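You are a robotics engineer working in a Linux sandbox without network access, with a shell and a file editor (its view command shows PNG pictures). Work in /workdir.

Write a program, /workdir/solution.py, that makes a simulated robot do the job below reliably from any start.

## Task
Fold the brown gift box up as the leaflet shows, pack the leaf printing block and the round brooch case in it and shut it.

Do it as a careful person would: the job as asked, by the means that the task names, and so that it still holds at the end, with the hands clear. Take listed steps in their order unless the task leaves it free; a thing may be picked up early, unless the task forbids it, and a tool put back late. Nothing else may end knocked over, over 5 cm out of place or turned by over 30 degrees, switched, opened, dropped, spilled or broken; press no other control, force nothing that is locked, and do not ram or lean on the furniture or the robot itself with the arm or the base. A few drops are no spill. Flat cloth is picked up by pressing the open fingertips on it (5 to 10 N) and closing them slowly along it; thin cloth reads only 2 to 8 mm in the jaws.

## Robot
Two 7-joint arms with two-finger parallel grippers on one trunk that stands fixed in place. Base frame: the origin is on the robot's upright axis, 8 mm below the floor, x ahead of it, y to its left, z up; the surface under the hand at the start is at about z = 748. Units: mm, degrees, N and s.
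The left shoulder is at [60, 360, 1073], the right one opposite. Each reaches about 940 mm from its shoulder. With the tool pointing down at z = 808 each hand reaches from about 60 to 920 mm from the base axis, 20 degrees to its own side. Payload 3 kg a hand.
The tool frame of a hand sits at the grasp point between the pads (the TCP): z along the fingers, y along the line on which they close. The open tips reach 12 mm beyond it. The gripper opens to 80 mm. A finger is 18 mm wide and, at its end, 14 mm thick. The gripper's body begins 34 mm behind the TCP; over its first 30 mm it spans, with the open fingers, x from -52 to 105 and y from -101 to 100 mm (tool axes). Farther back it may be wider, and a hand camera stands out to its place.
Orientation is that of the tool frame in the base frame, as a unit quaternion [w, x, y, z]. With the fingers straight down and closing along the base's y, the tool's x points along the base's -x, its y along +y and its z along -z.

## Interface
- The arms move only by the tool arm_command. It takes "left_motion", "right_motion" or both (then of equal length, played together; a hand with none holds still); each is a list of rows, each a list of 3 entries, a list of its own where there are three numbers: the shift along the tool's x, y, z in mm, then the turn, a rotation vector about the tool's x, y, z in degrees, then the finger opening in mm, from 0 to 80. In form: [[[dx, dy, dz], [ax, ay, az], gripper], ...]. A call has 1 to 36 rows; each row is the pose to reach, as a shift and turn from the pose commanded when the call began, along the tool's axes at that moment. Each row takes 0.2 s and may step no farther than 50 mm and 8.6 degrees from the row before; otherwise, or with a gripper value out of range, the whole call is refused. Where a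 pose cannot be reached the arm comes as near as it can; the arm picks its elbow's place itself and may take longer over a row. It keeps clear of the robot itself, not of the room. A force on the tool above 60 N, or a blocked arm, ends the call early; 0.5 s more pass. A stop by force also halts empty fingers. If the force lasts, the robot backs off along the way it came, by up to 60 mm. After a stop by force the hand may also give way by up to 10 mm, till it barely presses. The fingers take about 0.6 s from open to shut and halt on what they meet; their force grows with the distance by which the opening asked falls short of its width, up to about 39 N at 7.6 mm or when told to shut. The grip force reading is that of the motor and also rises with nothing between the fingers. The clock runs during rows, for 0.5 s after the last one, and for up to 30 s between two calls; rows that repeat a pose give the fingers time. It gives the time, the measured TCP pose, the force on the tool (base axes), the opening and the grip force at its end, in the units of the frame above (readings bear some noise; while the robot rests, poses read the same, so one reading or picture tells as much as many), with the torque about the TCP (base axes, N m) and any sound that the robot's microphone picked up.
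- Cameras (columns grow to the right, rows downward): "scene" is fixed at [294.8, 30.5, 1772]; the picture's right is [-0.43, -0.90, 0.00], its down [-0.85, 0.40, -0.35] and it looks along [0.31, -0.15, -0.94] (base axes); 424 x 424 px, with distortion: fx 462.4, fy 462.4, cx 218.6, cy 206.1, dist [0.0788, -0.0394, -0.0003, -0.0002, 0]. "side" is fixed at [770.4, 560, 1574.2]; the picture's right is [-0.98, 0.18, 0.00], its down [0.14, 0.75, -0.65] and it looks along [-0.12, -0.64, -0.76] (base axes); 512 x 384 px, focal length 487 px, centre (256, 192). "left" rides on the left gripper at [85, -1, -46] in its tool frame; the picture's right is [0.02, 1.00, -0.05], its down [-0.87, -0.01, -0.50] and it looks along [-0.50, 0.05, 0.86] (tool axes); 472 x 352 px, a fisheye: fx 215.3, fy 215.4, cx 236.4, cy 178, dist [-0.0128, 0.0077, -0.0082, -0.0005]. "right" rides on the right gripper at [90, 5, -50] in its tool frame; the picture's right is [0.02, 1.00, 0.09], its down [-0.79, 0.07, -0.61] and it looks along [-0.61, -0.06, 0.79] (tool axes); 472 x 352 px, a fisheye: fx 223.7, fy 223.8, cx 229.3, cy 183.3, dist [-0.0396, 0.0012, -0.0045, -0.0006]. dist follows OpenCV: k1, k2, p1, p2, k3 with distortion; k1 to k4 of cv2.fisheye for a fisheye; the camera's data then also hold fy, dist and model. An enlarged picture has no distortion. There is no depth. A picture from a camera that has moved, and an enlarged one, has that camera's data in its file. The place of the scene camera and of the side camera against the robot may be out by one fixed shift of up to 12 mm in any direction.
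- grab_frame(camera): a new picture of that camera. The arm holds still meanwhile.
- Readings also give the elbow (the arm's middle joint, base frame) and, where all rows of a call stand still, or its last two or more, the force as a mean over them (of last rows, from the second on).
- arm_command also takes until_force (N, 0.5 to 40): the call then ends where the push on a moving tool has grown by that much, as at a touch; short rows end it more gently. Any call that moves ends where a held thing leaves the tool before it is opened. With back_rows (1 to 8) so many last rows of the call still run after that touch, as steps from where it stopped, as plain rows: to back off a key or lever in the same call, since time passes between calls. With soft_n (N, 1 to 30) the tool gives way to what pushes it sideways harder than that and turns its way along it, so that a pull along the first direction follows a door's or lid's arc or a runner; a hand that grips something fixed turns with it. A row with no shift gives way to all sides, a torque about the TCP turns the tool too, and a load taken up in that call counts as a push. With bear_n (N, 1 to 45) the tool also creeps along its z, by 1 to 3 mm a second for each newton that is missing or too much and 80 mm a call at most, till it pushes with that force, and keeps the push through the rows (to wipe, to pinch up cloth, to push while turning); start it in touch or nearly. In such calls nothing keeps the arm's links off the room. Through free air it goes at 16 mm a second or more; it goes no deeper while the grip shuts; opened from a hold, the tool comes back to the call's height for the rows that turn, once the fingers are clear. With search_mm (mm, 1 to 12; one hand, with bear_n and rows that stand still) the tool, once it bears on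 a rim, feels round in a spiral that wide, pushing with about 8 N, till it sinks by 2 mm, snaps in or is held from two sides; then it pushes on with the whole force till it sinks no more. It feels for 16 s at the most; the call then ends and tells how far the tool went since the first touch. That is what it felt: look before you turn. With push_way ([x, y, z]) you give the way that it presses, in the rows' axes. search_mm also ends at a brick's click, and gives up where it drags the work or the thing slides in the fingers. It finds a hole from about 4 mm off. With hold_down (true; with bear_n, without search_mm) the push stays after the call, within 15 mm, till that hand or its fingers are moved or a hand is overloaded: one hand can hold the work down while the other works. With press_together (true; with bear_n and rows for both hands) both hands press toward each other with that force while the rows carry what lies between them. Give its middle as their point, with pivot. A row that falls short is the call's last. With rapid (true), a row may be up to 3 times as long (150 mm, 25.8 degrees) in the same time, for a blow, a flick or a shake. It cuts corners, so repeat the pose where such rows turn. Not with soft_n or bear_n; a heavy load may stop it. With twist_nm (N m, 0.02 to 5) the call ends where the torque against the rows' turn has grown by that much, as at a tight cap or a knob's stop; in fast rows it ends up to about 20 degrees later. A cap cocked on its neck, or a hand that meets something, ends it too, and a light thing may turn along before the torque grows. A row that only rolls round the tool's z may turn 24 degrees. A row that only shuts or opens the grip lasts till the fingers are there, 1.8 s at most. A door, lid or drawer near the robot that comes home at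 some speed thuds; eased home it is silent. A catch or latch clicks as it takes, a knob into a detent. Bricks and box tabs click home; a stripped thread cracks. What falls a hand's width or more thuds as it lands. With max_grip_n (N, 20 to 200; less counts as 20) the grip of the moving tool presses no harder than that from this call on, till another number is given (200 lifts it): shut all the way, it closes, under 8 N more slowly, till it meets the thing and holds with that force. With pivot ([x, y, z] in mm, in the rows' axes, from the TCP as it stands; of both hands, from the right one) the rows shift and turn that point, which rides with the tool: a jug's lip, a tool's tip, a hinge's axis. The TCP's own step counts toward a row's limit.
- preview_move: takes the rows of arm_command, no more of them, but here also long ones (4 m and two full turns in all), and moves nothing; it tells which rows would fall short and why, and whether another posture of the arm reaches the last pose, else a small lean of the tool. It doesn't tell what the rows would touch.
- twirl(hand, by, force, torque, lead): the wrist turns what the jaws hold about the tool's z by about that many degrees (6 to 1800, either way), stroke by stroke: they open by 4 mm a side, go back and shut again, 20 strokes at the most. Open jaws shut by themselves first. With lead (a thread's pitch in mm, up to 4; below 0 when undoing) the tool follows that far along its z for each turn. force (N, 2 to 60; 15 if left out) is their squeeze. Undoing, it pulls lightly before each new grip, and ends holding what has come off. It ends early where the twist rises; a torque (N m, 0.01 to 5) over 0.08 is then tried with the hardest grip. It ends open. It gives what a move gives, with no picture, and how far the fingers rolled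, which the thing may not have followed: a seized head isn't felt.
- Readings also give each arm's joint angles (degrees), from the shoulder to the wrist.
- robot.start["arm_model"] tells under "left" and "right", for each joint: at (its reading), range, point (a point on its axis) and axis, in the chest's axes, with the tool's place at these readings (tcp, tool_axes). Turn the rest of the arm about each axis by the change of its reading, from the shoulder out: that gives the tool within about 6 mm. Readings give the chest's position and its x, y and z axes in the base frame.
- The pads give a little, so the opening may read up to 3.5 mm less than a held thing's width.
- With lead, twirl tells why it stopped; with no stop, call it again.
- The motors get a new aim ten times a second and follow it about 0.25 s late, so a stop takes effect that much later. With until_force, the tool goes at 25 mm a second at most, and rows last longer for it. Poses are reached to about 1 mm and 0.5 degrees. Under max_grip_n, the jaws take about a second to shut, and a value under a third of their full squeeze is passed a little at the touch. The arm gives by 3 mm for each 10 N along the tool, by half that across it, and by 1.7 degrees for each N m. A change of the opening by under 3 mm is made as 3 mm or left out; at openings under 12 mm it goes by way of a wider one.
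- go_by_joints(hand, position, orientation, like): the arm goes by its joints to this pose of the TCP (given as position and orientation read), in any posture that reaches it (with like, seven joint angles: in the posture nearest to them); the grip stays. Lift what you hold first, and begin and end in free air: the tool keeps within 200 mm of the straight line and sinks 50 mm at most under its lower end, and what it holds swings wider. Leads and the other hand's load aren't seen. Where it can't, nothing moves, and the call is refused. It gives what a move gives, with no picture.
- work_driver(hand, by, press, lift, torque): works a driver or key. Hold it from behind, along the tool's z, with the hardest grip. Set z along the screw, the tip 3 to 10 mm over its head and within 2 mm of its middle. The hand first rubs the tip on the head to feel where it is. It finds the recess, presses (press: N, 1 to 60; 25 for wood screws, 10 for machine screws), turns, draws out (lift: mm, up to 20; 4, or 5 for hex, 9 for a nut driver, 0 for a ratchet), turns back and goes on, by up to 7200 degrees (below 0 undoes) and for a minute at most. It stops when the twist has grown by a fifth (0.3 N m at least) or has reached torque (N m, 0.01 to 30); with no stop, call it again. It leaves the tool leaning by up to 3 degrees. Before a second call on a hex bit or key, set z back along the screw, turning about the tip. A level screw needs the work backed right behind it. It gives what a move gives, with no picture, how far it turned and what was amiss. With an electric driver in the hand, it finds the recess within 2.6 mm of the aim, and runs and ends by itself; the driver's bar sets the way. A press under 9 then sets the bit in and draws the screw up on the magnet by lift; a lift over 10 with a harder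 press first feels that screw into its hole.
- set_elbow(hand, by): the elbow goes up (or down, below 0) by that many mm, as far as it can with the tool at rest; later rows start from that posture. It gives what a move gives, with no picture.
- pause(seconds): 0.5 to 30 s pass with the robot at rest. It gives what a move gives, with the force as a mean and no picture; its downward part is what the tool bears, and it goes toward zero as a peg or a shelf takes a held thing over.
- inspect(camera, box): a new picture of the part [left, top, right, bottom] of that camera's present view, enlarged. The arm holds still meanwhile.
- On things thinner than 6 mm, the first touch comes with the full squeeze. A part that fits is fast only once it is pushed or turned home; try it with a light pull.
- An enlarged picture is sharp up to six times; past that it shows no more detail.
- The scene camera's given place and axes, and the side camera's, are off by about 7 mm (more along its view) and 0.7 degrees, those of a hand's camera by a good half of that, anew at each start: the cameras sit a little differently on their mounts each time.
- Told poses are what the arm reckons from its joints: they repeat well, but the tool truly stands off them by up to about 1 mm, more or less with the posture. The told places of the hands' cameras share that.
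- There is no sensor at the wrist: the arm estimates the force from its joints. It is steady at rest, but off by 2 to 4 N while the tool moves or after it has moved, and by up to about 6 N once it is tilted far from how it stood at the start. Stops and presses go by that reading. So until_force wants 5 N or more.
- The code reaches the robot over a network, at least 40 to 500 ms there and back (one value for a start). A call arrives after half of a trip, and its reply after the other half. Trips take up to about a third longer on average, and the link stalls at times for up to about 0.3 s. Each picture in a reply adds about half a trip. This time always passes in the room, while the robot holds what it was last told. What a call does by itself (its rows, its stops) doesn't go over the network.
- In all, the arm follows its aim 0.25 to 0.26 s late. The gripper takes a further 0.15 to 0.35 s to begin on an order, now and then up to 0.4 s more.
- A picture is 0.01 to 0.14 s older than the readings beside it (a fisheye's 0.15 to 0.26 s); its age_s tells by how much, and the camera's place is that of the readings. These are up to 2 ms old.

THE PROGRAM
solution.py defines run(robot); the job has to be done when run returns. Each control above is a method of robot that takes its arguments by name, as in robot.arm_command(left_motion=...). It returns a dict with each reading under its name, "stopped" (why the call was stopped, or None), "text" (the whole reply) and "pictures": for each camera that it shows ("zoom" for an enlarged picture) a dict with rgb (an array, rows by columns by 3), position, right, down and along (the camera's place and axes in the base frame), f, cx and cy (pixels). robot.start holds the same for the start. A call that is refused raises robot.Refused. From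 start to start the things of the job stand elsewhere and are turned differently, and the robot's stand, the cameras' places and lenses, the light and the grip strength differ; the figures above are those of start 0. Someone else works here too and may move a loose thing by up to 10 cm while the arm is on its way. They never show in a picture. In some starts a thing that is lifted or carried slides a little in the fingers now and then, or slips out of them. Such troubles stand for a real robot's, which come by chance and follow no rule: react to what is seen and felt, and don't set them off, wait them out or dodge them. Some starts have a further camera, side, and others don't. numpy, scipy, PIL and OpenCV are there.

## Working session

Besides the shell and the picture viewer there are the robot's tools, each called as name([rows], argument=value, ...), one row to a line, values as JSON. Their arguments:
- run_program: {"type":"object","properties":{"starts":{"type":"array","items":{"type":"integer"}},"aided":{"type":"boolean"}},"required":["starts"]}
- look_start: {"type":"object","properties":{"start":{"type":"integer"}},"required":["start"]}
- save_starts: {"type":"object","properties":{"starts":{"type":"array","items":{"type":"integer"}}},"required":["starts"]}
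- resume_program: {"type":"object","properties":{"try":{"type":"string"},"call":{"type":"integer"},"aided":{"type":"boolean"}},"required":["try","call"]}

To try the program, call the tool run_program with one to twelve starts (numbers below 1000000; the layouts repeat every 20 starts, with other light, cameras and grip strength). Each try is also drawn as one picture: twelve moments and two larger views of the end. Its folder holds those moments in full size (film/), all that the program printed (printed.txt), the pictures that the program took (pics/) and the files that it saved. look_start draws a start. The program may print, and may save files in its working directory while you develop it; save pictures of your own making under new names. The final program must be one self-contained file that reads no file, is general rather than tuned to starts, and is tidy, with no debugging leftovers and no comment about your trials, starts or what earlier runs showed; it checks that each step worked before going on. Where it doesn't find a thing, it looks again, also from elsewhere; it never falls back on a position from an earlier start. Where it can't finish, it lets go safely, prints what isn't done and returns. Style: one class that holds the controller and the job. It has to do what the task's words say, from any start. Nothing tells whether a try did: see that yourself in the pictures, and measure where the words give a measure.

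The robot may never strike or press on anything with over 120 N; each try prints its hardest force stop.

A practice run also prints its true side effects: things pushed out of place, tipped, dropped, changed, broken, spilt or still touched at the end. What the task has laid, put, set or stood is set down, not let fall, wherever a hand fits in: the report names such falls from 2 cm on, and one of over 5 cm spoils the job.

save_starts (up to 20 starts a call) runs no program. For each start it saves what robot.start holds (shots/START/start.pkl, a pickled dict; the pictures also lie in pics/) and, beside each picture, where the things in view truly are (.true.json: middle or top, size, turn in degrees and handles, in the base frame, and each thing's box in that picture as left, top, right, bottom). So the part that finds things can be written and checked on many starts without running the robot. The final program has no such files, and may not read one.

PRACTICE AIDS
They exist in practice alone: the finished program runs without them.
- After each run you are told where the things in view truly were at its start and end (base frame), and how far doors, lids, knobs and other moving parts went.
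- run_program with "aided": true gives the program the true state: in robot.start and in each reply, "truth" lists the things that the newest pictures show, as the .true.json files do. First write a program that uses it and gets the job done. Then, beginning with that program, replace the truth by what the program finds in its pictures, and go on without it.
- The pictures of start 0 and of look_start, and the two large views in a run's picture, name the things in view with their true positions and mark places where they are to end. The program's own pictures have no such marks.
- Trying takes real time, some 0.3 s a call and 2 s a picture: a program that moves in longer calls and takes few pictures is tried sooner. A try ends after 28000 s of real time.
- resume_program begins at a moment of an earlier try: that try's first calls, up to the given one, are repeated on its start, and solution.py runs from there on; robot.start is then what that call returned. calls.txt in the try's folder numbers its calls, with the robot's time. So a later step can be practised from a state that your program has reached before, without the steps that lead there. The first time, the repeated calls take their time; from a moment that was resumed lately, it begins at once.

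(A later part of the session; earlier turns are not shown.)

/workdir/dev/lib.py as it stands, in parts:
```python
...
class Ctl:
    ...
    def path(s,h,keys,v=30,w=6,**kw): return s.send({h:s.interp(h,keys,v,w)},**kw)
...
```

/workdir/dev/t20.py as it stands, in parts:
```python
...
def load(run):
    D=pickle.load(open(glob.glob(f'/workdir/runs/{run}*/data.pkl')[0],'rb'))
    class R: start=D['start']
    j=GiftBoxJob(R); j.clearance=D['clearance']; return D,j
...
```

run_program(starts=[1020,1021,1022,1023,1024,1025,1026,1027,1028,1029])

```text
start 1020: the program ran to its end; ended at 1264 s after 479 calls; force stops 0; side effects: none; picture: runs/076_start1020/film.png
truly, at the start (base frame, mm): brown gift box middle [540.0, -99.0, 749.0], turned 165.0 degrees; leaf printing block middle [658.0, 158.0, 769.0], turned -32.0 degrees; brown gift box inside top [540.0, -100.0, 751.0], turned 165.0 degrees; round brooch case middle [561.0, 231.0, 768.0], turned 146.0 degrees; goods board middle [618.0, 183.0, 754.0], turned -122.0 degrees; brown gift box inner wall middle [583.0, 57.0, 749.0], turned to 0.0 degrees (shut 90.0, open 0.0); brown gift box wall top middle [576.0, 31.0, 749.0], turned to -0.0 degrees (shut 90.0, open 0.0); brown gift box right front ear middle [471.0, 32.0, 749.0], turned to -0.0 degrees (shut 90.0, open 0.0); brown gift box front wall middle [568.0, 4.0, 749.0], turned to -0.0 degrees (shut 90.0, open 0.0); brown gift box lid middle [485.0, -298.0, 749.0], turned to 0.0 degrees (shut 90.0, open 0.0); brown gift box back wall middle [512.0, -201.0, 749.0], turned to -0.0 degrees (shut 90.0, open 0.0); brown gift box left lid wing middle [572.0, -326.0, 749.0], turned to 0.0 degrees (shut 90.0, open 0.0); brown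 gift box left back ear middle [609.0, -228.0, 749.0], turned to 0.0 degrees (shut 90.0, open 0.0); brown gift box right lid wing middle [396.0, -277.0, 749.0], turned to 0.0 degrees (shut 90.0, open 0.0); brown gift box right back ear middle [415.0, -174.0, 749.0], turned to 0.0 degrees (shut 90.0, open 0.0); brown gift box lid flap middle [459.0, -391.0, 749.0], turned to 0.0 degrees (shut 90.0, open 0.0)
truly, at the end (base frame, mm): brown gift box middle [547.0, -89.0, 749.0], turned -178.0 degrees; leaf printing block middle [550.0, -72.0, 760.0], turned 2.0 degrees; brown gift box inside top [547.0, -90.0, 751.0], turned -178.0 degrees; round brooch case middle [535.0, -135.0, 759.0], turned 136.0 degrees; goods board middle [618.0, 183.0, 754.0], turned -122.0 degrees; brown gift box wall top middle [544.0, -10.0, 798.0], turned to 92.3 degrees (shut 90.0, open 0.0); brown gift box front wall middle [544.0, -7.0, 774.0], turned to 89.4 degrees (shut 90.0, open 0.0); brown gift box left front ear middle [592.0, -8.0, 774.0], turned to 89.6 degrees (shut 90.0, open 0.0); brown gift box back wall middle [551.0, -171.0, 774.0], turned to 87.4 degrees (shut 90.0, open 0.0); brown gift box inner wall middle [544.0, -14.0, 774.0], turned to 86.9 degrees (shut 90.0, open 0.0); brown gift box lid flap middle [544.0, -18.0, 778.0], turned to 86.8 degrees (shut 90.0, open 0.0); brown gift box left back ear middle [600.0, -165.0, 774.0], turned to 89.4 degrees (shut 90.0, open 0.0); brown gift box right front ear middle [497.0, -12.0, 774.0], turned to 89.6 degrees (shut 90.0, open 0.0); brown gift box right back ear middle [501.0, -169.0, 774.0], turned to 89.4 degrees (shut 90.0, open 0.0); brown gift box lid middle [548.0, -96.0, 798.0], turned to 92.9 degrees (shut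 90.0, open 0.0); brown gift box left lid wing middle [618.0, -90.0, 779.0], turned to 93.2 degrees (shut 90.0, open 0.0)
truly, parts that move: brown gift box inner wall turns from 90 (shut) to 0 (open) degrees: 0 at the start, 0 to 109.7 on the way, 86.9 at the end; brown gift box wall top turns from 90 (shut) to 0 (open) degrees: -0 at the start, -0.3 to 97.9 on the way, 92.3 at the end; brown gift box right front ear turns from 90 (shut) to 0 (open) degrees: -0 at the start, -27.8 to 150 on the way, 89.6 at the end; brown gift box front wall turns from 90 (shut) to 0 (open) degrees: -0 at the start, -1.2 to 90.6 on the way, 89.4 at the end; brown gift box lid turns from 90 (shut) to 0 (open) degrees: 0 at the start, -0.8 to 92.9 on the way, 92.9 at the end; brown gift box back wall turns from 90 (shut) to 0 (open) degrees: -0 at the start, -0.3 to 90.5 on the way, 87.4 at the end; brown gift box left lid wing turns from 90 (shut) to 0 (open) degrees: 0 at the start, 0 to 155.8 on the way, 93.2 at the end; brown gift box left back ear turns from 90 (shut) to 0 (open) degrees: 0 at the start, -25.9 to 150.9 on the way, 89.4 at the end
The box is folded, packed and shut.

start 1021: the program ran to its end; ended at 1192 s after 448 calls; force stops 0; side effects: none; picture: runs/076_start1021/film.png
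truly, at the start (base frame, mm): brown gift box middle [411.0, -136.0, 740.0], turned -167.0 degrees; leaf printing block middle [510.0, 138.0, 760.0], turned -120.0 degrees; brown gift box inside top [411.0, -137.0, 741.0], turned -167.0 degrees; round brooch case middle [453.0, 234.0, 759.0], turned -54.0 degrees; brown gift box left back ear middle [532.0, -217.0, 740.0], turned to 0.0 degrees (shut 90.0, open 0.0); goods board middle [495.0, 176.0, 745.0], turned -155.0 degrees; brown gift box back wall middle [434.0, -239.0, 740.0], turned to -0.0 degrees (shut 90.0, open 0.0); brown gift box left side middle [510.0, -114.0, 740.0], turned to -0.0 degrees (shut 90.0, open 0.0); brown gift box left lid wing middle [545.0, -321.0, 740.0], turned to 0.0 degrees (shut 90.0, open 0.0); brown gift box lid middle [456.0, -338.0, 740.0], turned to 0.0 degrees (shut 90.0, open 0.0); brown gift box right back ear middle [335.0, -261.0, 740.0], turned to 0.0 degrees (shut 90.0, open 0.0); brown gift box left front ear middle [486.0, -9.0, 740.0], turned to -0.0 degrees (shut 90.0, open 0.0); brown gift box right side middle [312.0, -158.0, 740.0], turned to -0.0 degrees (shut 90.0, open 0.0); brown gift box front wall middle [388.0, -32.0, 740.0], turned to -0.0 degrees (shut 90.0, open 0.0); brown gift box right lid wing middle [368.0, -361.0, 740.0], turned to 0.0 degrees (shut 90.0, open 0.0); gift box leaflet middle [806.0, -202.0, 871.0], turned -67.0 degrees
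truly, at the end (base frame, mm): brown gift box middle [514.0, -114.0, 740.0], turned -178.0 degrees; leaf printing block middle [520.0, -96.0, 750.0], turned 1.0 degrees; brown gift box inside top [514.0, -116.0, 741.0], turned -178.0 degrees; round brooch case middle [502.0, -157.0, 749.0], turned -64.0 degrees; goods board middle [495.0, 176.0, 745.0], turned -155.0 degrees; brown gift box wall top middle [511.0, -36.0, 789.0], turned to 92.1 degrees (shut 90.0, open 0.0); brown gift box left front ear middle [559.0, -34.0, 765.0], turned to 89.6 degrees (shut 90.0, open 0.0); brown gift box front wall middle [511.0, -32.0, 764.0], turned to 89.4 degrees (shut 90.0, open 0.0); brown gift box lid flap middle [512.0, -44.0, 770.0], turned to 87.4 degrees (shut 90.0, open 0.0); brown gift box inner wall middle [511.0, -40.0, 764.0], turned to 87.1 degrees (shut 90.0, open 0.0); brown gift box left back ear middle [565.0, -191.0, 764.0], turned to 89.4 degrees (shut 90.0, open 0.0); brown gift box right front ear middle [464.0, -37.0, 765.0], turned to 89.6 degrees (shut 90.0, open 0.0); brown gift box back wall middle [516.0, -197.0, 764.0], turned to 87.4 degrees (shut 90.0, open 0.0); gift box leaflet middle [806.0, -202.0, 871.0], turned -67.0 degrees; brown gift box right back ear middle [467.0, -194.0, 764.0], turned to 89.4 degrees (shut 90.0, open 0.0); brown gift box lid middle [514.0, -121.0, 789.0], turned to 92.1 degrees (shut 90.0, open 0.0)
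truly, parts that move: brown gift box left back ear turns from 90 (shut) to 0 (open) degrees: 0 at the start, -23.2 to 151.2 on the way, 89.4 at the end; brown gift box back wall turns from 90 (shut) to 0 (open) degrees: -0 at the start, -0.3 to 90.5 on the way, 87.4 at the end; brown gift box left side turns from 90 (shut) to 0 (open) degrees: -0 at the start, -0 to 146 on the way, 89.5 at the end; brown gift box left lid wing turns from 90 (shut) to 0 (open) degrees: 0 at the start, 0 to 151 on the way, 90.3 at the end; brown gift box lid turns from 90 (shut) to 0 (open) degrees: 0 at the start, 0 to 92.1 on the way, 92.1 at the end; brown gift box right back ear turns from 90 (shut) to 0 (open) degrees: 0 at the start, -26.1 to 149.6 on the way, 89.4 at the end; brown gift box left front ear turns from 90 (shut) to 0 (open) degrees: -0 at the start, -22.8 to 148 on the way, 89.6 at the end; brown gift box right side turns from 90 (shut) to 0 (open) degrees: -0 at the start, -0 to 147 on the way, 89.5 at the end
The box is folded, packed and shut.

start 1022: the program ran to its end; ended at 1151 s after 442 calls; force stops 0; side effects: none; picture: runs/076_start1022/film.png
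truly, at the start (base frame, mm): brown gift box middle [464.0, -36.0, 741.0], turned -168.0 degrees; leaf printing block middle [513.0, 226.0, 760.0], turned 87.0 degrees; brown gift box inside top [464.0, -37.0, 743.0], turned -168.0 degrees; round brooch case middle [414.0, 262.0, 761.0], turned 90.0 degrees; gift box leaflet middle [762.0, -48.0, 872.0], turned -79.0 degrees; brown gift box left back ear middle [584.0, -119.0, 741.0], turned to 0.0 degrees (shut 90.0, open 0.0); brown gift box left side middle [563.0, -15.0, 741.0], turned to -0.0 degrees (shut 90.0, open 0.0); brown gift box back wall middle [485.0, -140.0, 741.0], turned to -0.0 degrees (shut 90.0, open 0.0); goods board middle [455.0, 244.0, 746.0], turned -98.0 degrees; brown gift box left lid wing middle [596.0, -223.0, 741.0], turned to 0.0 degrees (shut 90.0, open 0.0); brown gift box lid middle [506.0, -239.0, 741.0], turned to 0.0 degrees (shut 90.0, open 0.0); brown gift box right back ear middle [386.0, -160.0, 741.0], turned to 0.0 degrees (shut 90.0, open 0.0); brown gift box left front ear middle [541.0, 90.0, 741.0], turned to -0.0 degrees (shut 90.0, open 0.0); brown gift box right side middle [365.0, -56.0, 741.0], turned to -0.0 degrees (shut 90.0, open 0.0); brown gift box front wall middle [442.0, 68.0, 741.0], turned to -0.0 degrees (shut 90.0, open 0.0); brown gift box right lid wing middle [418.0, -260.0, 741.0], turned to 0.0 degrees (shut 90.0, open 0.0)
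truly, at the end (base frame, mm): brown gift box middle [487.0, -10.0, 741.0], turned -179.0 degrees; leaf printing block middle [489.0, 7.0, 751.0], turned -180.0 degrees; brown gift box inside top [487.0, -12.0, 743.0], turned -179.0 degrees; round brooch case middle [474.0, -55.0, 751.0], turned 80.0 degrees; goods board middle [455.0, 244.0, 746.0], turned -98.0 degrees; brown gift box wall top middle [486.0, 69.0, 790.0], turned to 91.8 degrees (shut 90.0, open 0.0); brown gift box left front ear middle [533.0, 69.0, 766.0], turned to 89.6 degrees (shut 90.0, open 0.0); brown gift box left back ear middle [537.0, -88.0, 766.0], turned to 89.4 degrees (shut 90.0, open 0.0); brown gift box front wall middle [486.0, 72.0, 766.0], turned to 89.4 degrees (shut 90.0, open 0.0); brown gift box back wall middle [488.0, -93.0, 766.0], turned to 87.4 degrees (shut 90.0, open 0.0); brown gift box lid flap middle [486.0, 60.0, 772.0], turned to 87.5 degrees (shut 90.0, open 0.0); brown gift box inner wall middle [486.0, 65.0, 766.0], turned to 87.4 degrees (shut 90.0, open 0.0); gift box leaflet middle [762.0, -48.0, 872.0], turned -79.0 degrees; brown gift box right front ear middle [438.0, 68.0, 766.0], turned to 89.6 degrees (shut 90.0, open 0.0); brown gift box right back ear middle [439.0, -89.0, 766.0], turned to 89.4 degrees (shut 90.0, open 0.0); brown gift box lid middle [487.0, -17.0, 791.0], turned to 92.0 degrees (shut 90.0, open 0.0)
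truly, parts that move: brown gift box left back ear turns from 90 (shut) to 0 (open) degrees: 0 at the start, -23.8 to 150.7 on the way, 89.4 at the end; brown gift box left side turns from 90 (shut) to 0 (open) degrees: -0 at the start, -0 to 146.3 on the way, 89.7 at the end; brown gift box back wall turns from 90 (shut) to 0 (open) degrees: -0 at the start, -0.4 to 90.5 on the way, 87.4 at the end; brown gift box left lid wing turns from 90 (shut) to 0 (open) degrees: 0 at the start, 0 to 151.9 on the way, 90.6 at the end; brown gift box lid turns from 90 (shut) to 0 (open) degrees: 0 at the start, -1.3 to 92 on the way, 92 at the end; brown gift box right back ear turns from 90 (shut) to 0 (open) degrees: 0 at the start, -22.9 to 150.1 on the way, 89.4 at the end; brown gift box left front ear turns from 90 (shut) to 0 (open) degrees: -0 at the start, -23.4 to 149.2 on the way, 89.6 at the end; brown gift box right side turns from 90 (shut) to 0 (open) degrees: -0 at the start, -0 to 146 on the way, 89.7 at the end
The box is folded, packed and shut.

start 1023: the program ran to its end; ended at 1125 s after 441 calls; force stops 0; side effects: none; picture: runs/076_start1023/film.png
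truly, at the start (base frame, mm): brown gift box middle [390.0, -199.0, 732.0], turned -176.0 degrees; leaf printing block middle [575.0, 52.0, 752.0], turned 155.0 degrees; brown gift box inside top [390.0, -201.0, 734.0], turned -176.0 degrees; round brooch case middle [536.0, 140.0, 752.0], turned 42.0 degrees; brown gift box left back ear middle [499.0, -297.0, 732.0], turned to 0.0 degrees (shut 90.0, open 0.0); brown gift box left side middle [491.0, -191.0, 732.0], turned to -0.0 degrees (shut 90.0, open 0.0); brown gift box back wall middle [398.0, -305.0, 732.0], turned to -0.0 degrees (shut 90.0, open 0.0); brown gift box inner wall middle [378.0, -38.0, 732.0], turned to 0.0 degrees (shut 90.0, open 0.0); brown gift box wall top middle [380.0, -65.0, 732.0], turned to -0.0 degrees (shut 90.0, open 0.0); brown gift box left lid wing middle [497.0, -402.0, 732.0], turned to 0.0 degrees (shut 90.0, open 0.0); brown gift box front wall middle [382.0, -93.0, 732.0], turned to -0.0 degrees (shut 90.0, open 0.0); brown gift box lid middle [406.0, -406.0, 732.0], turned to 0.0 degrees (shut 90.0, open 0.0); brown gift box left front ear middle [483.0, -84.0, 732.0], turned to -0.0 degrees (shut 90.0, open 0.0); goods board middle [582.0, 100.0, 737.0], turned -154.0 degrees; brown gift box right back ear middle [298.0, -312.0, 732.0], turned to 0.0 degrees (shut 90.0, open 0.0); brown gift box right front ear middle [281.0, -99.0, 732.0], turned to -0.0 degrees (shut 90.0, open 0.0)
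truly, at the end (base frame, mm): brown gift box middle [489.0, -190.0, 732.0], turned -177.0 degrees; leaf printing block middle [495.0, -172.0, 742.0], turned -177.0 degrees; brown gift box inside top [489.0, -192.0, 734.0], turned -177.0 degrees; round brooch case middle [479.0, -235.0, 742.0], turned 31.0 degrees; goods board middle [582.0, 100.0, 737.0], turned -154.0 degrees; brown gift box wall top middle [486.0, -112.0, 781.0], turned to 90.7 degrees (shut 90.0, open 0.0); brown gift box left front ear middle [533.0, -110.0, 757.0], turned to 89.6 degrees (shut 90.0, open 0.0); brown gift box front wall middle [486.0, -108.0, 757.0], turned to 89.4 degrees (shut 90.0, open 0.0); brown gift box lid flap middle [486.0, -120.0, 763.0], turned to 87.6 degrees (shut 90.0, open 0.0); brown gift box inner wall middle [486.0, -116.0, 757.0], turned to 88.5 degrees (shut 90.0, open 0.0); brown gift box left back ear middle [542.0, -266.0, 757.0], turned to 89.4 degrees (shut 90.0, open 0.0); brown gift box back wall middle [493.0, -273.0, 757.0], turned to 87.4 degrees (shut 90.0, open 0.0); brown gift box right front ear middle [438.0, -114.0, 757.0], turned to 89.6 degrees (shut 90.0, open 0.0); brown gift box right back ear middle [444.0, -271.0, 757.0], turned to 89.4 degrees (shut 90.0, open 0.0); brown gift box lid middle [490.0, -197.0, 782.0], turned to 91.9 degrees (shut 90.0, open 0.0); brown gift box left lid wing middle [561.0, -191.0, 763.0], turned to 90.5 degrees (shut 90.0, open 0.0)
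truly, parts that move: brown gift box left back ear turns from 90 (shut) to 0 (open) degrees: 0 at the start, -23.6 to 150.5 on the way, 89.4 at the end; brown gift box left side turns from 90 (shut) to 0 (open) degrees: -0 at the start, -0 to 146.2 on the way, 89.5 at the end; brown gift box back wall turns from 90 (shut) to 0 (open) degrees: -0 at the start, -0.6 to 90.5 on the way, 87.4 at the end; brown gift box inner wall turns from 90 (shut) to 0 (open) degrees: 0 at the start, -0.5 to 107.4 on the way, 88.5 at the end; brown gift box wall top turns from 90 (shut) to 0 (open) degrees: -0 at the start, -0.3 to 98 on the way, 90.7 at the end; brown gift box left lid wing turns from 90 (shut) to 0 (open) degrees: 0 at the start, 0 to 151.6 on the way, 90.5 at the end; brown gift box front wall turns from 90 (shut) to 0 (open) degrees: -0 at the start, -0.4 to 90.6 on the way, 89.4 at the end; brown gift box lid turns from 90 (shut) to 0 (open) degrees: 0 at the start, -1.2 to 92 on the way, 91.9 at the end
The box is folded, packed and shut.

start 1024: the program ran to its end; ended at 1133 s after 440 calls; force stops 0; side effects: none; picture: runs/076_start1024/film.png
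truly, at the start (base frame, mm): brown gift box middle [436.0, -230.0, 736.0], turned -172.0 degrees; leaf printing block middle [464.0, 168.0, 755.0], turned -127.0 degrees; brown gift box inside top [436.0, -232.0, 737.0], turned -172.0 degrees; round brooch case middle [418.0, 233.0, 755.0], turned 129.0 degrees; brown gift box left side middle [536.0, -216.0, 736.0], turned to -0.0 degrees (shut 90.0, open 0.0); brown gift box left front ear middle [520.0, -109.0, 736.0], turned to -0.0 degrees (shut 90.0, open 0.0); brown gift box front wall middle [420.0, -125.0, 736.0], turned to -0.0 degrees (shut 90.0, open 0.0); brown gift box wall top middle [416.0, -98.0, 736.0], turned to -0.0 degrees (shut 90.0, open 0.0); goods board middle [431.0, 209.0, 741.0], turned -151.0 degrees; brown gift box inner wall middle [412.0, -70.0, 736.0], turned to 0.0 degrees (shut 90.0, open 0.0); brown gift box left back ear middle [551.0, -320.0, 736.0], turned to 0.0 degrees (shut 90.0, open 0.0); brown gift box back wall middle [451.0, -336.0, 736.0], turned to -0.0 degrees (shut 90.0, open 0.0); brown gift box right side middle [336.0, -245.0, 736.0], turned to -0.0 degrees (shut 90.0, open 0.0); brown gift box right front ear middle [320.0, -139.0, 736.0], turned to -0.0 degrees (shut 90.0, open 0.0); gift box leaflet middle [773.0, -202.0, 867.0], turned -98.0 degrees; brown gift box right back ear middle [351.0, -350.0, 736.0], turned to 0.0 degrees (shut 90.0, open 0.0)
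truly, at the end (base frame, mm): brown gift box middle [483.0, -61.0, 736.0], turned -180.0 degrees; leaf printing block middle [488.0, -46.0, 746.0], turned 0.0 degrees; brown gift box inside top [483.0, -63.0, 737.0], turned -180.0 degrees; round brooch case middle [468.0, -107.0, 746.0], turned 119.0 degrees; goods board middle [431.0, 209.0, 741.0], turned -151.0 degrees; gift box leaflet middle [773.0, -202.0, 867.0], turned -98.0 degrees; brown gift box wall top middle [483.0, 18.0, 785.0], turned to 92.6 degrees (shut 90.0, open 0.0); brown gift box left front ear middle [530.0, 18.0, 761.0], turned to 89.6 degrees (shut 90.0, open 0.0); brown gift box front wall middle [483.0, 21.0, 761.0], turned to 89.4 degrees (shut 90.0, open 0.0); brown gift box lid flap middle [483.0, 9.0, 765.0], turned to 87.1 degrees (shut 90.0, open 0.0); brown gift box inner wall middle [483.0, 14.0, 760.0], turned to 86.6 degrees (shut 90.0, open 0.0); brown gift box left back ear middle [533.0, -139.0, 761.0], turned to 89.4 degrees (shut 90.0, open 0.0); brown gift box right front ear middle [435.0, 17.0, 761.0], turned to 89.6 degrees (shut 90.0, open 0.0); brown gift box back wall middle [483.0, -144.0, 761.0], turned to 87.4 degrees (shut 90.0, open 0.0); brown gift box right back ear middle [434.0, -140.0, 761.0], turned to 89.4 degrees (shut 90.0, open 0.0); brown gift box left lid wing middle [555.0, -65.0, 766.0], turned to 89.3 degrees (shut 90.0, open 0.0)
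truly, parts that move: brown gift box left side turns from 90 (shut) to 0 (open) degrees: -0 at the start, -0 to 144.9 on the way, 89.6 at the end; brown gift box left front ear turns from 90 (shut) to 0 (open) degrees: -0 at the start, -19 to 151.6 on the way, 89.6 at the end; brown gift box front wall turns from 90 (shut) to 0 (open) degrees: -0 at the start, -1 to 90.7 on the way, 89.4 at the end; brown gift box wall top turns from 90 (shut) to 0 (open) degrees: -0 at the start, -0.3 to 98.2 on the way, 92.6 at the end; brown gift box inner wall turns from 90 (shut) to 0 (open) degrees: 0 at the start, -4.1 to 106.4 on the way, 86.6 at the end; brown gift box left back ear turns from 90 (shut) to 0 (open) degrees: 0 at the start, -19.3 to 150.4 on the way, 89.4 at the end; brown gift box back wall turns from 90 (shut) to 0 (open) degrees: -0 at the start, -0.3 to 90.5 on the way, 87.4 at the end; brown gift box right side turns from 90 (shut) to 0 (open) degrees: -0 at the start, -0 to 147.9 on the way, 89.6 at the end
The box is folded, packed and shut.

start 1025: the program ran to its end; ended at 1159 s after 474 calls; force stops 0; side effects: none; picture: runs/076_start1025/film.png
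truly, at the start (base frame, mm): brown gift box middle [494.0, -148.0, 742.0], turned 124.0 degrees; leaf printing block middle [610.0, 148.0, 760.0], turned 98.0 degrees; brown gift box inside top [493.0, -149.0, 744.0], turned 124.0 degrees; round brooch case middle [571.0, 251.0, 761.0], turned 47.0 degrees; brown gift box left side middle [550.0, -232.0, 742.0], turned to -0.0 degrees (shut 90.0, open 0.0); brown gift box left back ear middle [462.0, -291.0, 742.0], turned to 0.0 degrees (shut 90.0, open 0.0); brown gift box left front ear middle [640.0, -173.0, 742.0], turned to -0.0 degrees (shut 90.0, open 0.0); brown gift box back wall middle [406.0, -207.0, 742.0], turned to -0.0 degrees (shut 90.0, open 0.0); goods board middle [599.0, 183.0, 746.0], turned -148.0 degrees; brown gift box front wall middle [583.0, -89.0, 742.0], turned to -0.0 degrees (shut 90.0, open 0.0); brown gift box wall top middle [606.0, -74.0, 742.0], turned to -0.0 degrees (shut 90.0, open 0.0); brown gift box left lid wing middle [370.0, -340.0, 742.0], turned to 0.0 degrees (shut 90.0, open 0.0); gift box leaflet middle [814.0, -162.0, 873.0], turned -90.0 degrees; brown gift box inner wall middle [629.0, -58.0, 742.0], turned to 0.0 degrees (shut 90.0, open 0.0); brown gift box right side middle [438.0, -64.0, 742.0], turned to -0.0 degrees (shut 90.0, open 0.0); brown gift box lid middle [322.0, -263.0, 742.0], turned to 0.0 degrees (shut 90.0, open 0.0)
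truly, at the end (base frame, mm): brown gift box middle [518.0, -110.0, 742.0], turned -178.0 degrees; leaf printing block middle [523.0, -90.0, 752.0], turned -178.0 degrees; brown gift box inside top [518.0, -111.0, 744.0], turned -178.0 degrees; round brooch case middle [505.0, -153.0, 752.0], turned 27.0 degrees; goods board middle [599.0, 183.0, 746.0], turned -148.0 degrees; brown gift box wall top middle [515.0, -31.0, 791.0], turned to 92.4 degrees (shut 90.0, open 0.0); brown gift box left front ear middle [563.0, -30.0, 767.0], turned to 89.6 degrees (shut 90.0, open 0.0); brown gift box front wall middle [515.0, -28.0, 767.0], turned to 89.4 degrees (shut 90.0, open 0.0); brown gift box left back ear middle [570.0, -187.0, 767.0], turned to 89.4 degrees (shut 90.0, open 0.0); brown gift box back wall middle [521.0, -192.0, 767.0], turned to 87.4 degrees (shut 90.0, open 0.0); brown gift box lid flap middle [516.0, -40.0, 771.0], turned to 87.0 degrees (shut 90.0, open 0.0); brown gift box inner wall middle [515.0, -35.0, 767.0], turned to 86.8 degrees (shut 90.0, open 0.0); brown gift box right front ear middle [468.0, -33.0, 767.0], turned to 89.6 degrees (shut 90.0, open 0.0); brown gift box right back ear middle [471.0, -190.0, 767.0], turned to 89.4 degrees (shut 90.0, open 0.0); brown gift box lid middle [518.0, -117.0, 791.0], turned to 92.6 degrees (shut 90.0, open 0.0); gift box leaflet middle [814.0, -162.0, 873.0], turned -90.0 degrees
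truly, parts that move: brown gift box left side turns from 90 (shut) to 0 (open) degrees: -0 at the start, -0 to 145 on the way, 89.6 at the end; brown gift box left back ear turns from 90 (shut) to 0 (open) degrees: 0 at the start, -20 to 150.7 on the way, 89.4 at the end; brown gift box left front ear turns from 90 (shut) to 0 (open) degrees: -0 at the start, -19.7 to 149 on the way, 89.6 at the end; brown gift box back wall turns from 90 (shut) to 0 (open) degrees: -0 at the start, -0.6 to 90.5 on the way, 87.4 at the end; brown gift box front wall turns from 90 (shut) to 0 (open) degrees: -0 at the start, -0.7 to 90.9 on the way, 89.4 at the end; brown gift box wall top turns from 90 (shut) to 0 (open) degrees: -0 at the start, -0.3 to 98.1 on the way, 92.4 at the end; brown gift box left lid wing turns from 90 (shut) to 0 (open) degrees: 0 at the start, 0 to 151.2 on the way, 90.3 at the end; brown gift box inner wall turns from 90 (shut) to 0 (open) degrees: 0 at the start, -6.5 to 106 on the way, 86.8 at the end
The box is folded, packed and shut.

start 1026: the program ran to its end; ended at 1116 s after 454 calls; force stops 0; side effects: none; picture: runs/076_start1026/film.png
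truly, at the start (base frame, mm): brown gift box middle [711.0, -271.0, 732.0], turned 140.0 degrees; leaf printing block middle [716.0, 124.0, 750.0], turned 177.0 degrees; brown gift box inside top [710.0, -272.0, 733.0], turned 140.0 degrees; round brooch case middle [665.0, 235.0, 751.0], turned -112.0 degrees; goods board middle [694.0, 171.0, 736.0], turned -145.0 degrees; brown gift box right back ear middle [565.0, -287.0, 732.0], turned to 0.0 degrees (shut 90.0, open 0.0); brown gift box right side middle [633.0, -206.0, 732.0], turned to -0.0 degrees (shut 90.0, open 0.0); brown gift box right lid wing middle [506.0, -373.0, 732.0], turned to 0.0 degrees (shut 90.0, open 0.0); brown gift box back wall middle [642.0, -352.0, 732.0], turned to -0.0 degrees (shut 90.0, open 0.0); brown gift box lid middle [577.0, -429.0, 732.0], turned to 0.0 degrees (shut 90.0, open 0.0); brown gift box right front ear middle [703.0, -124.0, 732.0], turned to -0.0 degrees (shut 90.0, open 0.0); brown gift box left back ear middle [720.0, -417.0, 732.0], turned to 0.0 degrees (shut 90.0, open 0.0); brown gift box lid flap middle [515.0, -503.0, 732.0], turned to 0.0 degrees (shut 90.0, open 0.0); brown gift box front wall middle [779.0, -190.0, 732.0], turned to -0.0 degrees (shut 90.0, open 0.0); brown gift box left lid wing middle [645.0, -490.0, 732.0], turned to 0.0 degrees (shut 90.0, open 0.0); brown gift box left side middle [788.0, -336.0, 732.0], turned to -0.0 degrees (shut 90.0, open 0.0)
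truly, at the end (base frame, mm): brown gift box middle [575.0, -95.0, 732.0], turned -168.0 degrees; leaf printing block middle [578.0, -77.0, 741.0], turned -168.0 degrees; brown gift box inside top [576.0, -97.0, 733.0], turned -168.0 degrees; round brooch case middle [570.0, -139.0, 742.0], turned -122.0 degrees; goods board middle [695.0, 171.0, 736.0], turned -145.0 degrees; brown gift box wall top middle [559.0, -19.0, 781.0], turned to 90.7 degrees (shut 90.0, open 0.0); brown gift box left front ear middle [605.0, -9.0, 756.0], turned to 89.6 degrees (shut 90.0, open 0.0); brown gift box front wall middle [558.0, -15.0, 756.0], turned to 89.4 degrees (shut 90.0, open 0.0); brown gift box lid flap middle [561.0, -27.0, 763.0], turned to 87.6 degrees (shut 90.0, open 0.0); brown gift box back wall middle [592.0, -176.0, 756.0], turned to 87.4 degrees (shut 90.0, open 0.0); brown gift box inner wall middle [560.0, -22.0, 756.0], turned to 88.5 degrees (shut 90.0, open 0.0); brown gift box left back ear middle [640.0, -162.0, 756.0], turned to 89.4 degrees (shut 90.0, open 0.0); brown gift box right front ear middle [512.0, -28.0, 756.0], turned to 89.6 degrees (shut 90.0, open 0.0); brown gift box right back ear middle [543.0, -182.0, 756.0], turned to 89.4 degrees (shut 90.0, open 0.0); brown gift box lid middle [577.0, -102.0, 782.0], turned to 91.9 degrees (shut 90.0, open 0.0); brown gift box left lid wing middle [646.0, -84.0, 763.0], turned to 92.4 degrees (shut 90.0, open 0.0)
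truly, parts that move: brown gift box right back ear turns from 90 (shut) to 0 (open) degrees: 0 at the start, -24.1 to 150 on the way, 89.4 at the end; brown gift box right side turns from 90 (shut) to 0 (open) degrees: -0 at the start, -0 to 146.4 on the way, 89.4 at the end; brown gift box right lid wing turns from 90 (shut) to 0 (open) degrees: 0 at the start, 0 to 153 on the way, 91.3 at the end; brown gift box back wall turns from 90 (shut) to 0 (open) degrees: -0 at the start, -0.7 to 90.5 on the way, 87.4 at the end; brown gift box lid turns from 90 (shut) to 0 (open) degrees: 0 at the start, -1.1 to 91.9 on the way, 91.9 at the end; brown gift box right front ear turns from 90 (shut) to 0 (open) degrees: -0 at the start, -23.7 to 149.6 on the way, 89.6 at the end; brown gift box left back ear turns from 90 (shut) to 0 (open) degrees: 0 at the start, -22.8 to 151 on the way, 89.4 at the end; brown gift box lid flap turns from 90 (shut) to 0 (open) degrees: 0 at the start, -2.3 to 112.8 on the way, 87.6 at the end
The box is folded, packed and shut.

start 1027: the program ran to its end; ended at 1092 s after 440 calls; force stops 0; side effects: none; picture: runs/076_start1027/film.png
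truly, at the start (base frame, mm): brown gift box middle [420.0, -101.0, 745.0], turned -144.0 degrees; leaf printing block middle [483.0, 124.0, 765.0], turned -161.0 degrees; brown gift box inside top [421.0, -103.0, 747.0], turned -144.0 degrees; round brooch case middle [558.0, 225.0, 764.0], turned 123.0 degrees; brown gift box left lid wing middle [617.0, -219.0, 745.0], turned to 0.0 degrees (shut 90.0, open 0.0); goods board middle [528.0, 159.0, 750.0], turned 139.0 degrees; brown gift box lid middle [541.0, -270.0, 745.0], turned to 0.0 degrees (shut 90.0, open 0.0); brown gift box lid flap middle [597.0, -348.0, 745.0], turned to 0.0 degrees (shut 90.0, open 0.0); brown gift box left back ear middle [564.0, -128.0, 745.0], turned to 0.0 degrees (shut 90.0, open 0.0); brown gift box back wall middle [482.0, -188.0, 745.0], turned to -0.0 degrees (shut 90.0, open 0.0); gift box leaflet middle [850.0, -107.0, 876.0], turned -78.0 degrees; brown gift box right lid wing middle [469.0, -325.0, 745.0], turned to 0.0 degrees (shut 90.0, open 0.0); brown gift box left front ear middle [440.0, 45.0, 745.0], turned to -0.0 degrees (shut 90.0, open 0.0); brown gift box right back ear middle [400.0, -246.0, 745.0], turned to 0.0 degrees (shut 90.0, open 0.0); brown gift box left side middle [502.0, -42.0, 745.0], turned to -0.0 degrees (shut 90.0, open 0.0); brown gift box inner wall middle [326.0, 30.0, 745.0], turned to 0.0 degrees (shut 90.0, open 0.0)
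truly, at the end (base frame, mm): brown gift box middle [541.0, -132.0, 745.0], turned -177.0 degrees; leaf printing block middle [545.0, -113.0, 756.0], turned -177.0 degrees; brown gift box inside top [541.0, -134.0, 747.0], turned -177.0 degrees; round brooch case middle [529.0, -178.0, 755.0], turned 113.0 degrees; goods board middle [528.0, 159.0, 750.0], turned 139.0 degrees; brown gift box wall top middle [537.0, -54.0, 794.0], turned to 92.0 degrees (shut 90.0, open 0.0); brown gift box back wall middle [545.0, -215.0, 770.0], turned to 87.4 degrees (shut 90.0, open 0.0); brown gift box left back ear middle [594.0, -208.0, 770.0], turned to 89.4 degrees (shut 90.0, open 0.0); brown gift box right back ear middle [496.0, -213.0, 770.0], turned to 89.4 degrees (shut 90.0, open 0.0); brown gift box front wall middle [537.0, -51.0, 770.0], turned to 89.4 degrees (shut 90.0, open 0.0); brown gift box left front ear middle [584.0, -52.0, 770.0], turned to 89.6 degrees (shut 90.0, open 0.0); brown gift box lid flap middle [537.0, -62.0, 776.0], turned to 87.5 degrees (shut 90.0, open 0.0); brown gift box inner wall middle [537.0, -58.0, 770.0], turned to 87.2 degrees (shut 90.0, open 0.0); brown gift box right front ear middle [489.0, -57.0, 770.0], turned to 89.6 degrees (shut 90.0, open 0.0); brown gift box lid middle [541.0, -140.0, 795.0], turned to 92.0 degrees (shut 90.0, open 0.0); brown gift box left lid wing middle [613.0, -132.0, 776.0], turned to 91.0 degrees (shut 90.0, open 0.0)
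truly, parts that move: brown gift box left lid wing turns from 90 (shut) to 0 (open) degrees: 0 at the start, 0 to 152.4 on the way, 91 at the end; brown gift box lid turns from 90 (shut) to 0 (open) degrees: 0 at the start, -1.1 to 92 on the way, 92 at the end; brown gift box lid flap turns from 90 (shut) to 0 (open) degrees: 0 at the start, -2.4 to 113.1 on the way, 87.5 at the end; brown gift box left back ear turns from 90 (shut) to 0 (open) degrees: 0 at the start, -25.8 to 150.8 on the way, 89.4 at the end; brown gift box back wall turns from 90 (shut) to 0 (open) degrees: -0 at the start, -0.3 to 90.5 on the way, 87.4 at the end; brown gift box right lid wing turns from 90 (shut) to 0 (open) degrees: 0 at the start, 0 to 152.2 on the way, 90.9 at the end; brown gift box left front ear turns from 90 (shut) to 0 (open) degrees: -0 at the start, -25.3 to 152.2 on the way, 89.6 at the end; brown gift box right back ear turns from 90 (shut) to 0 (open) degrees: 0 at the start, -20.3 to 150.8 on the way, 89.4 at the end
The box is folded, packed and shut.

start 1028: the program ran to its end; ended at 1084 s after 425 calls; force stops 0; side effects: none; picture: runs/076_start1028/film.png
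truly, at the start (base frame, mm): brown gift box middle [405.0, -181.0, 740.0], turned -169.0 degrees; leaf printing block middle [391.0, 210.0, 759.0], turned -49.0 degrees; brown gift box inside top [405.0, -182.0, 741.0], turned -169.0 degrees; round brooch case middle [373.0, 318.0, 758.0], turned 110.0 degrees; brown gift box left back ear middle [524.0, -265.0, 740.0], turned to 0.0 degrees (shut 90.0, open 0.0); brown gift box left side middle [504.0, -161.0, 740.0], turned to -0.0 degrees (shut 90.0, open 0.0); gift box leaflet middle [709.0, -18.0, 871.0], turned -93.0 degrees; brown gift box left lid wing middle [534.0, -370.0, 740.0], turned to 0.0 degrees (shut 90.0, open 0.0); brown gift box back wall middle [425.0, -285.0, 740.0], turned to -0.0 degrees (shut 90.0, open 0.0); brown gift box left front ear middle [484.0, -56.0, 740.0], turned to -0.0 degrees (shut 90.0, open 0.0); brown gift box lid middle [445.0, -384.0, 740.0], turned to 0.0 degrees (shut 90.0, open 0.0); goods board middle [383.0, 273.0, 744.0], turned -178.0 degrees; brown gift box front wall middle [385.0, -76.0, 740.0], turned to -0.0 degrees (shut 90.0, open 0.0); brown gift box right back ear middle [326.0, -304.0, 740.0], turned to 0.0 degrees (shut 90.0, open 0.0); brown gift box lid flap middle [463.0, -479.0, 740.0], turned to 0.0 degrees (shut 90.0, open 0.0); brown gift box wall top middle [380.0, -49.0, 740.0], turned to -0.0 degrees (shut 90.0, open 0.0)
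truly, at the end (base frame, mm): brown gift box middle [449.0, -173.0, 740.0], turned -171.0 degrees; leaf printing block middle [451.0, -157.0, 750.0], turned 8.0 degrees; brown gift box inside top [450.0, -174.0, 741.0], turned -171.0 degrees; round brooch case middle [443.0, -220.0, 749.0], turned 100.0 degrees; gift box leaflet middle [709.0, -18.0, 871.0], turned -93.0 degrees; brown gift box wall top middle [437.0, -95.0, 789.0], turned to 92.2 degrees (shut 90.0, open 0.0); brown gift box left front ear middle [484.0, -88.0, 765.0], turned to 89.6 degrees (shut 90.0, open 0.0); brown gift box front wall middle [437.0, -92.0, 764.0], turned to 89.4 degrees (shut 90.0, open 0.0); brown gift box lid flap middle [439.0, -103.0, 770.0], turned to 87.3 degrees (shut 90.0, open 0.0); brown gift box inner wall middle [438.0, -99.0, 764.0], turned to 86.9 degrees (shut 90.0, open 0.0); brown gift box right front ear middle [390.0, -103.0, 765.0], turned to 89.6 degrees (shut 90.0, open 0.0); brown gift box left lid wing middle [521.0, -165.0, 770.0], turned to 90.3 degrees (shut 90.0, open 0.0); goods board middle [383.0, 273.0, 744.0], turned -178.0 degrees; brown gift box left side middle [525.0, -161.0, 764.0], turned to 89.6 degrees (shut 90.0, open 0.0); brown gift box left back ear middle [510.0, -243.0, 764.0], turned to 89.4 degrees (shut 90.0, open 0.0); brown gift box lid middle [451.0, -180.0, 789.0], turned to 92.3 degrees (shut 90.0, open 0.0)
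truly, parts that move: brown gift box left back ear turns from 90 (shut) to 0 (open) degrees: 0 at the start, -20.4 to 151.2 on the way, 89.4 at the end; brown gift box left side turns from 90 (shut) to 0 (open) degrees: -0 at the start, -0 to 145.4 on the way, 89.6 at the end; brown gift box left lid wing turns from 90 (shut) to 0 (open) degrees: 0 at the start, 0 to 151.1 on the way, 90.3 at the end; brown gift box back wall turns from 90 (shut) to 0 (open) degrees: -0 at the start, -0.2 to 90.5 on the way, 87.4 at the end; brown gift box left front ear turns from 90 (shut) to 0 (open) degrees: -0 at the start, -20.1 to 149.1 on the way, 89.6 at the end; brown gift box lid turns from 90 (shut) to 0 (open) degrees: 0 at the start, 0 to 92.3 on the way, 92.3 at the end; brown gift box front wall turns from 90 (shut) to 0 (open) degrees: -0 at the start, -0.8 to 90.7 on the way, 89.4 at the end; brown gift box right back ear turns from 90 (shut) to 0 (open) degrees: 0 at the start, -26.4 to 150.2 on the way, 89.4 at the end
The box is folded, packed and shut.

start 1029: the program ran to its end; ended at 1131 s after 417 calls; force stops 0; side effects: none; picture: runs/076_start1029/film.png
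truly, at the start (base frame, mm): brown gift box middle [523.0, -12.0, 748.0], turned -166.0 degrees; leaf printing block middle [556.0, 278.0, 766.0], turned 173.0 degrees; brown gift box inside top [523.0, -13.0, 749.0], turned -166.0 degrees; round brooch case middle [474.0, 274.0, 766.0], turned 157.0 degrees; goods board middle [533.0, 282.0, 752.0], turned -101.0 degrees; brown gift box inner wall middle [483.0, 145.0, 748.0], turned to 0.0 degrees (shut 90.0, open 0.0); brown gift box right side middle [424.0, -36.0, 748.0], turned to -0.0 degrees (shut 90.0, open 0.0); brown gift box right back ear middle [450.0, -139.0, 748.0], turned to 0.0 degrees (shut 90.0, open 0.0); brown gift box wall top middle [490.0, 118.0, 748.0], turned to -0.0 degrees (shut 90.0, open 0.0); brown gift box right front ear middle [398.0, 68.0, 748.0], turned to -0.0 degrees (shut 90.0, open 0.0); brown gift box front wall middle [497.0, 91.0, 748.0], turned to -0.0 degrees (shut 90.0, open 0.0); brown gift box back wall middle [549.0, -115.0, 748.0], turned to -0.0 degrees (shut 90.0, open 0.0); brown gift box left front ear middle [594.0, 117.0, 748.0], turned to -0.0 degrees (shut 90.0, open 0.0); brown gift box right lid wing middle [486.0, -238.0, 748.0], turned to 0.0 degrees (shut 90.0, open 0.0); brown gift box left side middle [621.0, 13.0, 748.0], turned to -0.0 degrees (shut 90.0, open 0.0); brown gift box lid middle [573.0, -213.0, 748.0], turned to 0.0 degrees (shut 90.0, open 0.0)
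truly, at the end (base frame, mm): brown gift box middle [507.0, -8.0, 748.0], turned -177.0 degrees; leaf printing block middle [511.0, 10.0, 758.0], turned -177.0 degrees; brown gift box inside top [507.0, -10.0, 749.0], turned -177.0 degrees; round brooch case middle [496.0, -53.0, 757.0], turned 148.0 degrees; goods board middle [533.0, 282.0, 752.0], turned -101.0 degrees; brown gift box left back ear middle [560.0, -84.0, 772.0], turned to 89.4 degrees (shut 90.0, open 0.0); brown gift box wall top middle [503.0, 70.0, 797.0], turned to 92.5 degrees (shut 90.0, open 0.0); brown gift box back wall middle [511.0, -91.0, 772.0], turned to 87.4 degrees (shut 90.0, open 0.0); brown gift box left front ear middle [550.0, 73.0, 773.0], turned to 89.6 degrees (shut 90.0, open 0.0); brown gift box front wall middle [502.0, 74.0, 772.0], turned to 89.4 degrees (shut 90.0, open 0.0); brown gift box right back ear middle [462.0, -89.0, 772.0], turned to 89.4 degrees (shut 90.0, open 0.0); brown gift box lid flap middle [503.0, 62.0, 776.0], turned to 86.9 degrees (shut 90.0, open 0.0); brown gift box inner wall middle [503.0, 67.0, 772.0], turned to 86.7 degrees (shut 90.0, open 0.0); brown gift box right front ear middle [455.0, 68.0, 773.0], turned to 89.6 degrees (shut 90.0, open 0.0); brown gift box lid middle [507.0, -15.0, 797.0], turned to 92.7 degrees (shut 90.0, open 0.0); brown gift box left lid wing middle [579.0, -8.0, 778.0], turned to 90.6 degrees (shut 90.0, open 0.0)
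truly, parts that move: brown gift box inner wall turns from 90 (shut) to 0 (open) degrees: 0 at the start, -3.8 to 106 on the way, 86.7 at the end; brown gift box right side turns from 90 (shut) to 0 (open) degrees: -0 at the start, -0 to 145.5 on the way, 89.6 at the end; brown gift box right back ear turns from 90 (shut) to 0 (open) degrees: 0 at the start, -21.6 to 149.7 on the way, 89.4 at the end; brown gift box wall top turns from 90 (shut) to 0 (open) degrees: -0 at the start, -0.2 to 98.3 on the way, 92.5 at the end; brown gift box right front ear turns from 90 (shut) to 0 (open) degrees: -0 at the start, -21.2 to 148.3 on the way, 89.6 at the end; brown gift box front wall turns from 90 (shut) to 0 (open) degrees: -0 at the start, -0.2 to 90.7 on the way, 89.4 at the end; brown gift box back wall turns from 90 (shut) to 0 (open) degrees: -0 at the start, -0.3 to 90.5 on the way, 87.4 at the end; brown gift box left front ear turns from 90 (shut) to 0 (open) degrees: -0 at the start, -22.8 to 149.6 on the way, 89.6 at the end
The box is folded, packed and shut.
```

```bash
cd /workdir && python3 - <<'E'
import cv2, numpy as np, glob, json, os
ims=[]
for d in sorted(glob.glob('runs/076_start*')):
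    im=cv2.imread(sorted(glob.glob(d+'/film/*.png'))[-1])[:,120:520]
    im=cv2.resize(im,(340,340),interpolation=cv2.INTER_AREA); cv2.putText(im,d[-4:],(5,18),0,.6,(0,255,255),2); ims.append(im)
cv2.imwrite('/tmp/ends_076.png',np.vstack([np.hstack(ims[i:i+5]) for i in (0,5)]))
for d in sorted(glob.glob('runs/07[56]_start*')):
    fs=sorted(glob.glob(d+'/pics/*.json'))
    seq=[(os.path.basename(f)[:-5],json.load(open(f))['position'][2]) for f in fs if 'left' in f or 'right' in f]
    # the last long run of left-hand pictures is the packing
    runs=[];cur=[]
    for n,z in seq:
        if 'left' in n: cur.append((n,z))
        else:
            if cur: runs.append(cur)
            cur=[]
    p=runs[-1]; zs=np.array([z for _,z in p])
    print(d[-4:],len(p),'pictures; pick approaches:',[n for n,z in p if z<zs.max()-190])
E
```

```text
1010 17 pictures; pick approaches: ['397_left', '425_left']
1011 17 pictures; pick approaches: ['428_left', '456_left']
1012 17 pictures; pick approaches: ['444_left', '472_left']
1013 17 pictures; pick approaches: ['419_left', '448_left']
1014 17 pictures; pick approaches: ['392_left', '420_left']
1015 17 pictures; pick approaches: ['388_left', '416_left']
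1016 23 pictures; pick approaches: ['436_left', '459_left', '488_left']
1017 17 pictures; pick approaches: ['409_left', '437_left']
1018 17 pictures; pick approaches: ['385_left', '413_left']
1019 17 pictures; pick approaches: ['385_left', '413_left']
1020 23 pictures; pick approaches: ['427_left', '454_left', '482_left']
1021 23 pictures; pick approaches: ['394_left', '421_left', '449_left']
1022 17 pictures; pick approaches: ['415_left', '443_left']
1023 17 pictures; pick approaches: ['414_left', '442_left']
1024 17 pictures; pick approaches: ['412_left', '440_left']
1025 23 pictures; pick approaches: ['422_left', '450_left', '477_left']
1026 17 pictures; pick approaches: ['426_left', '454_left']
1027 17 pictures; pick approaches: ['410_left', '439_left']
1028 17 pictures; pick approaches: ['396_left', '424_left']
1029 17 pictures; pick approaches: ['390_left', '418_left']
```

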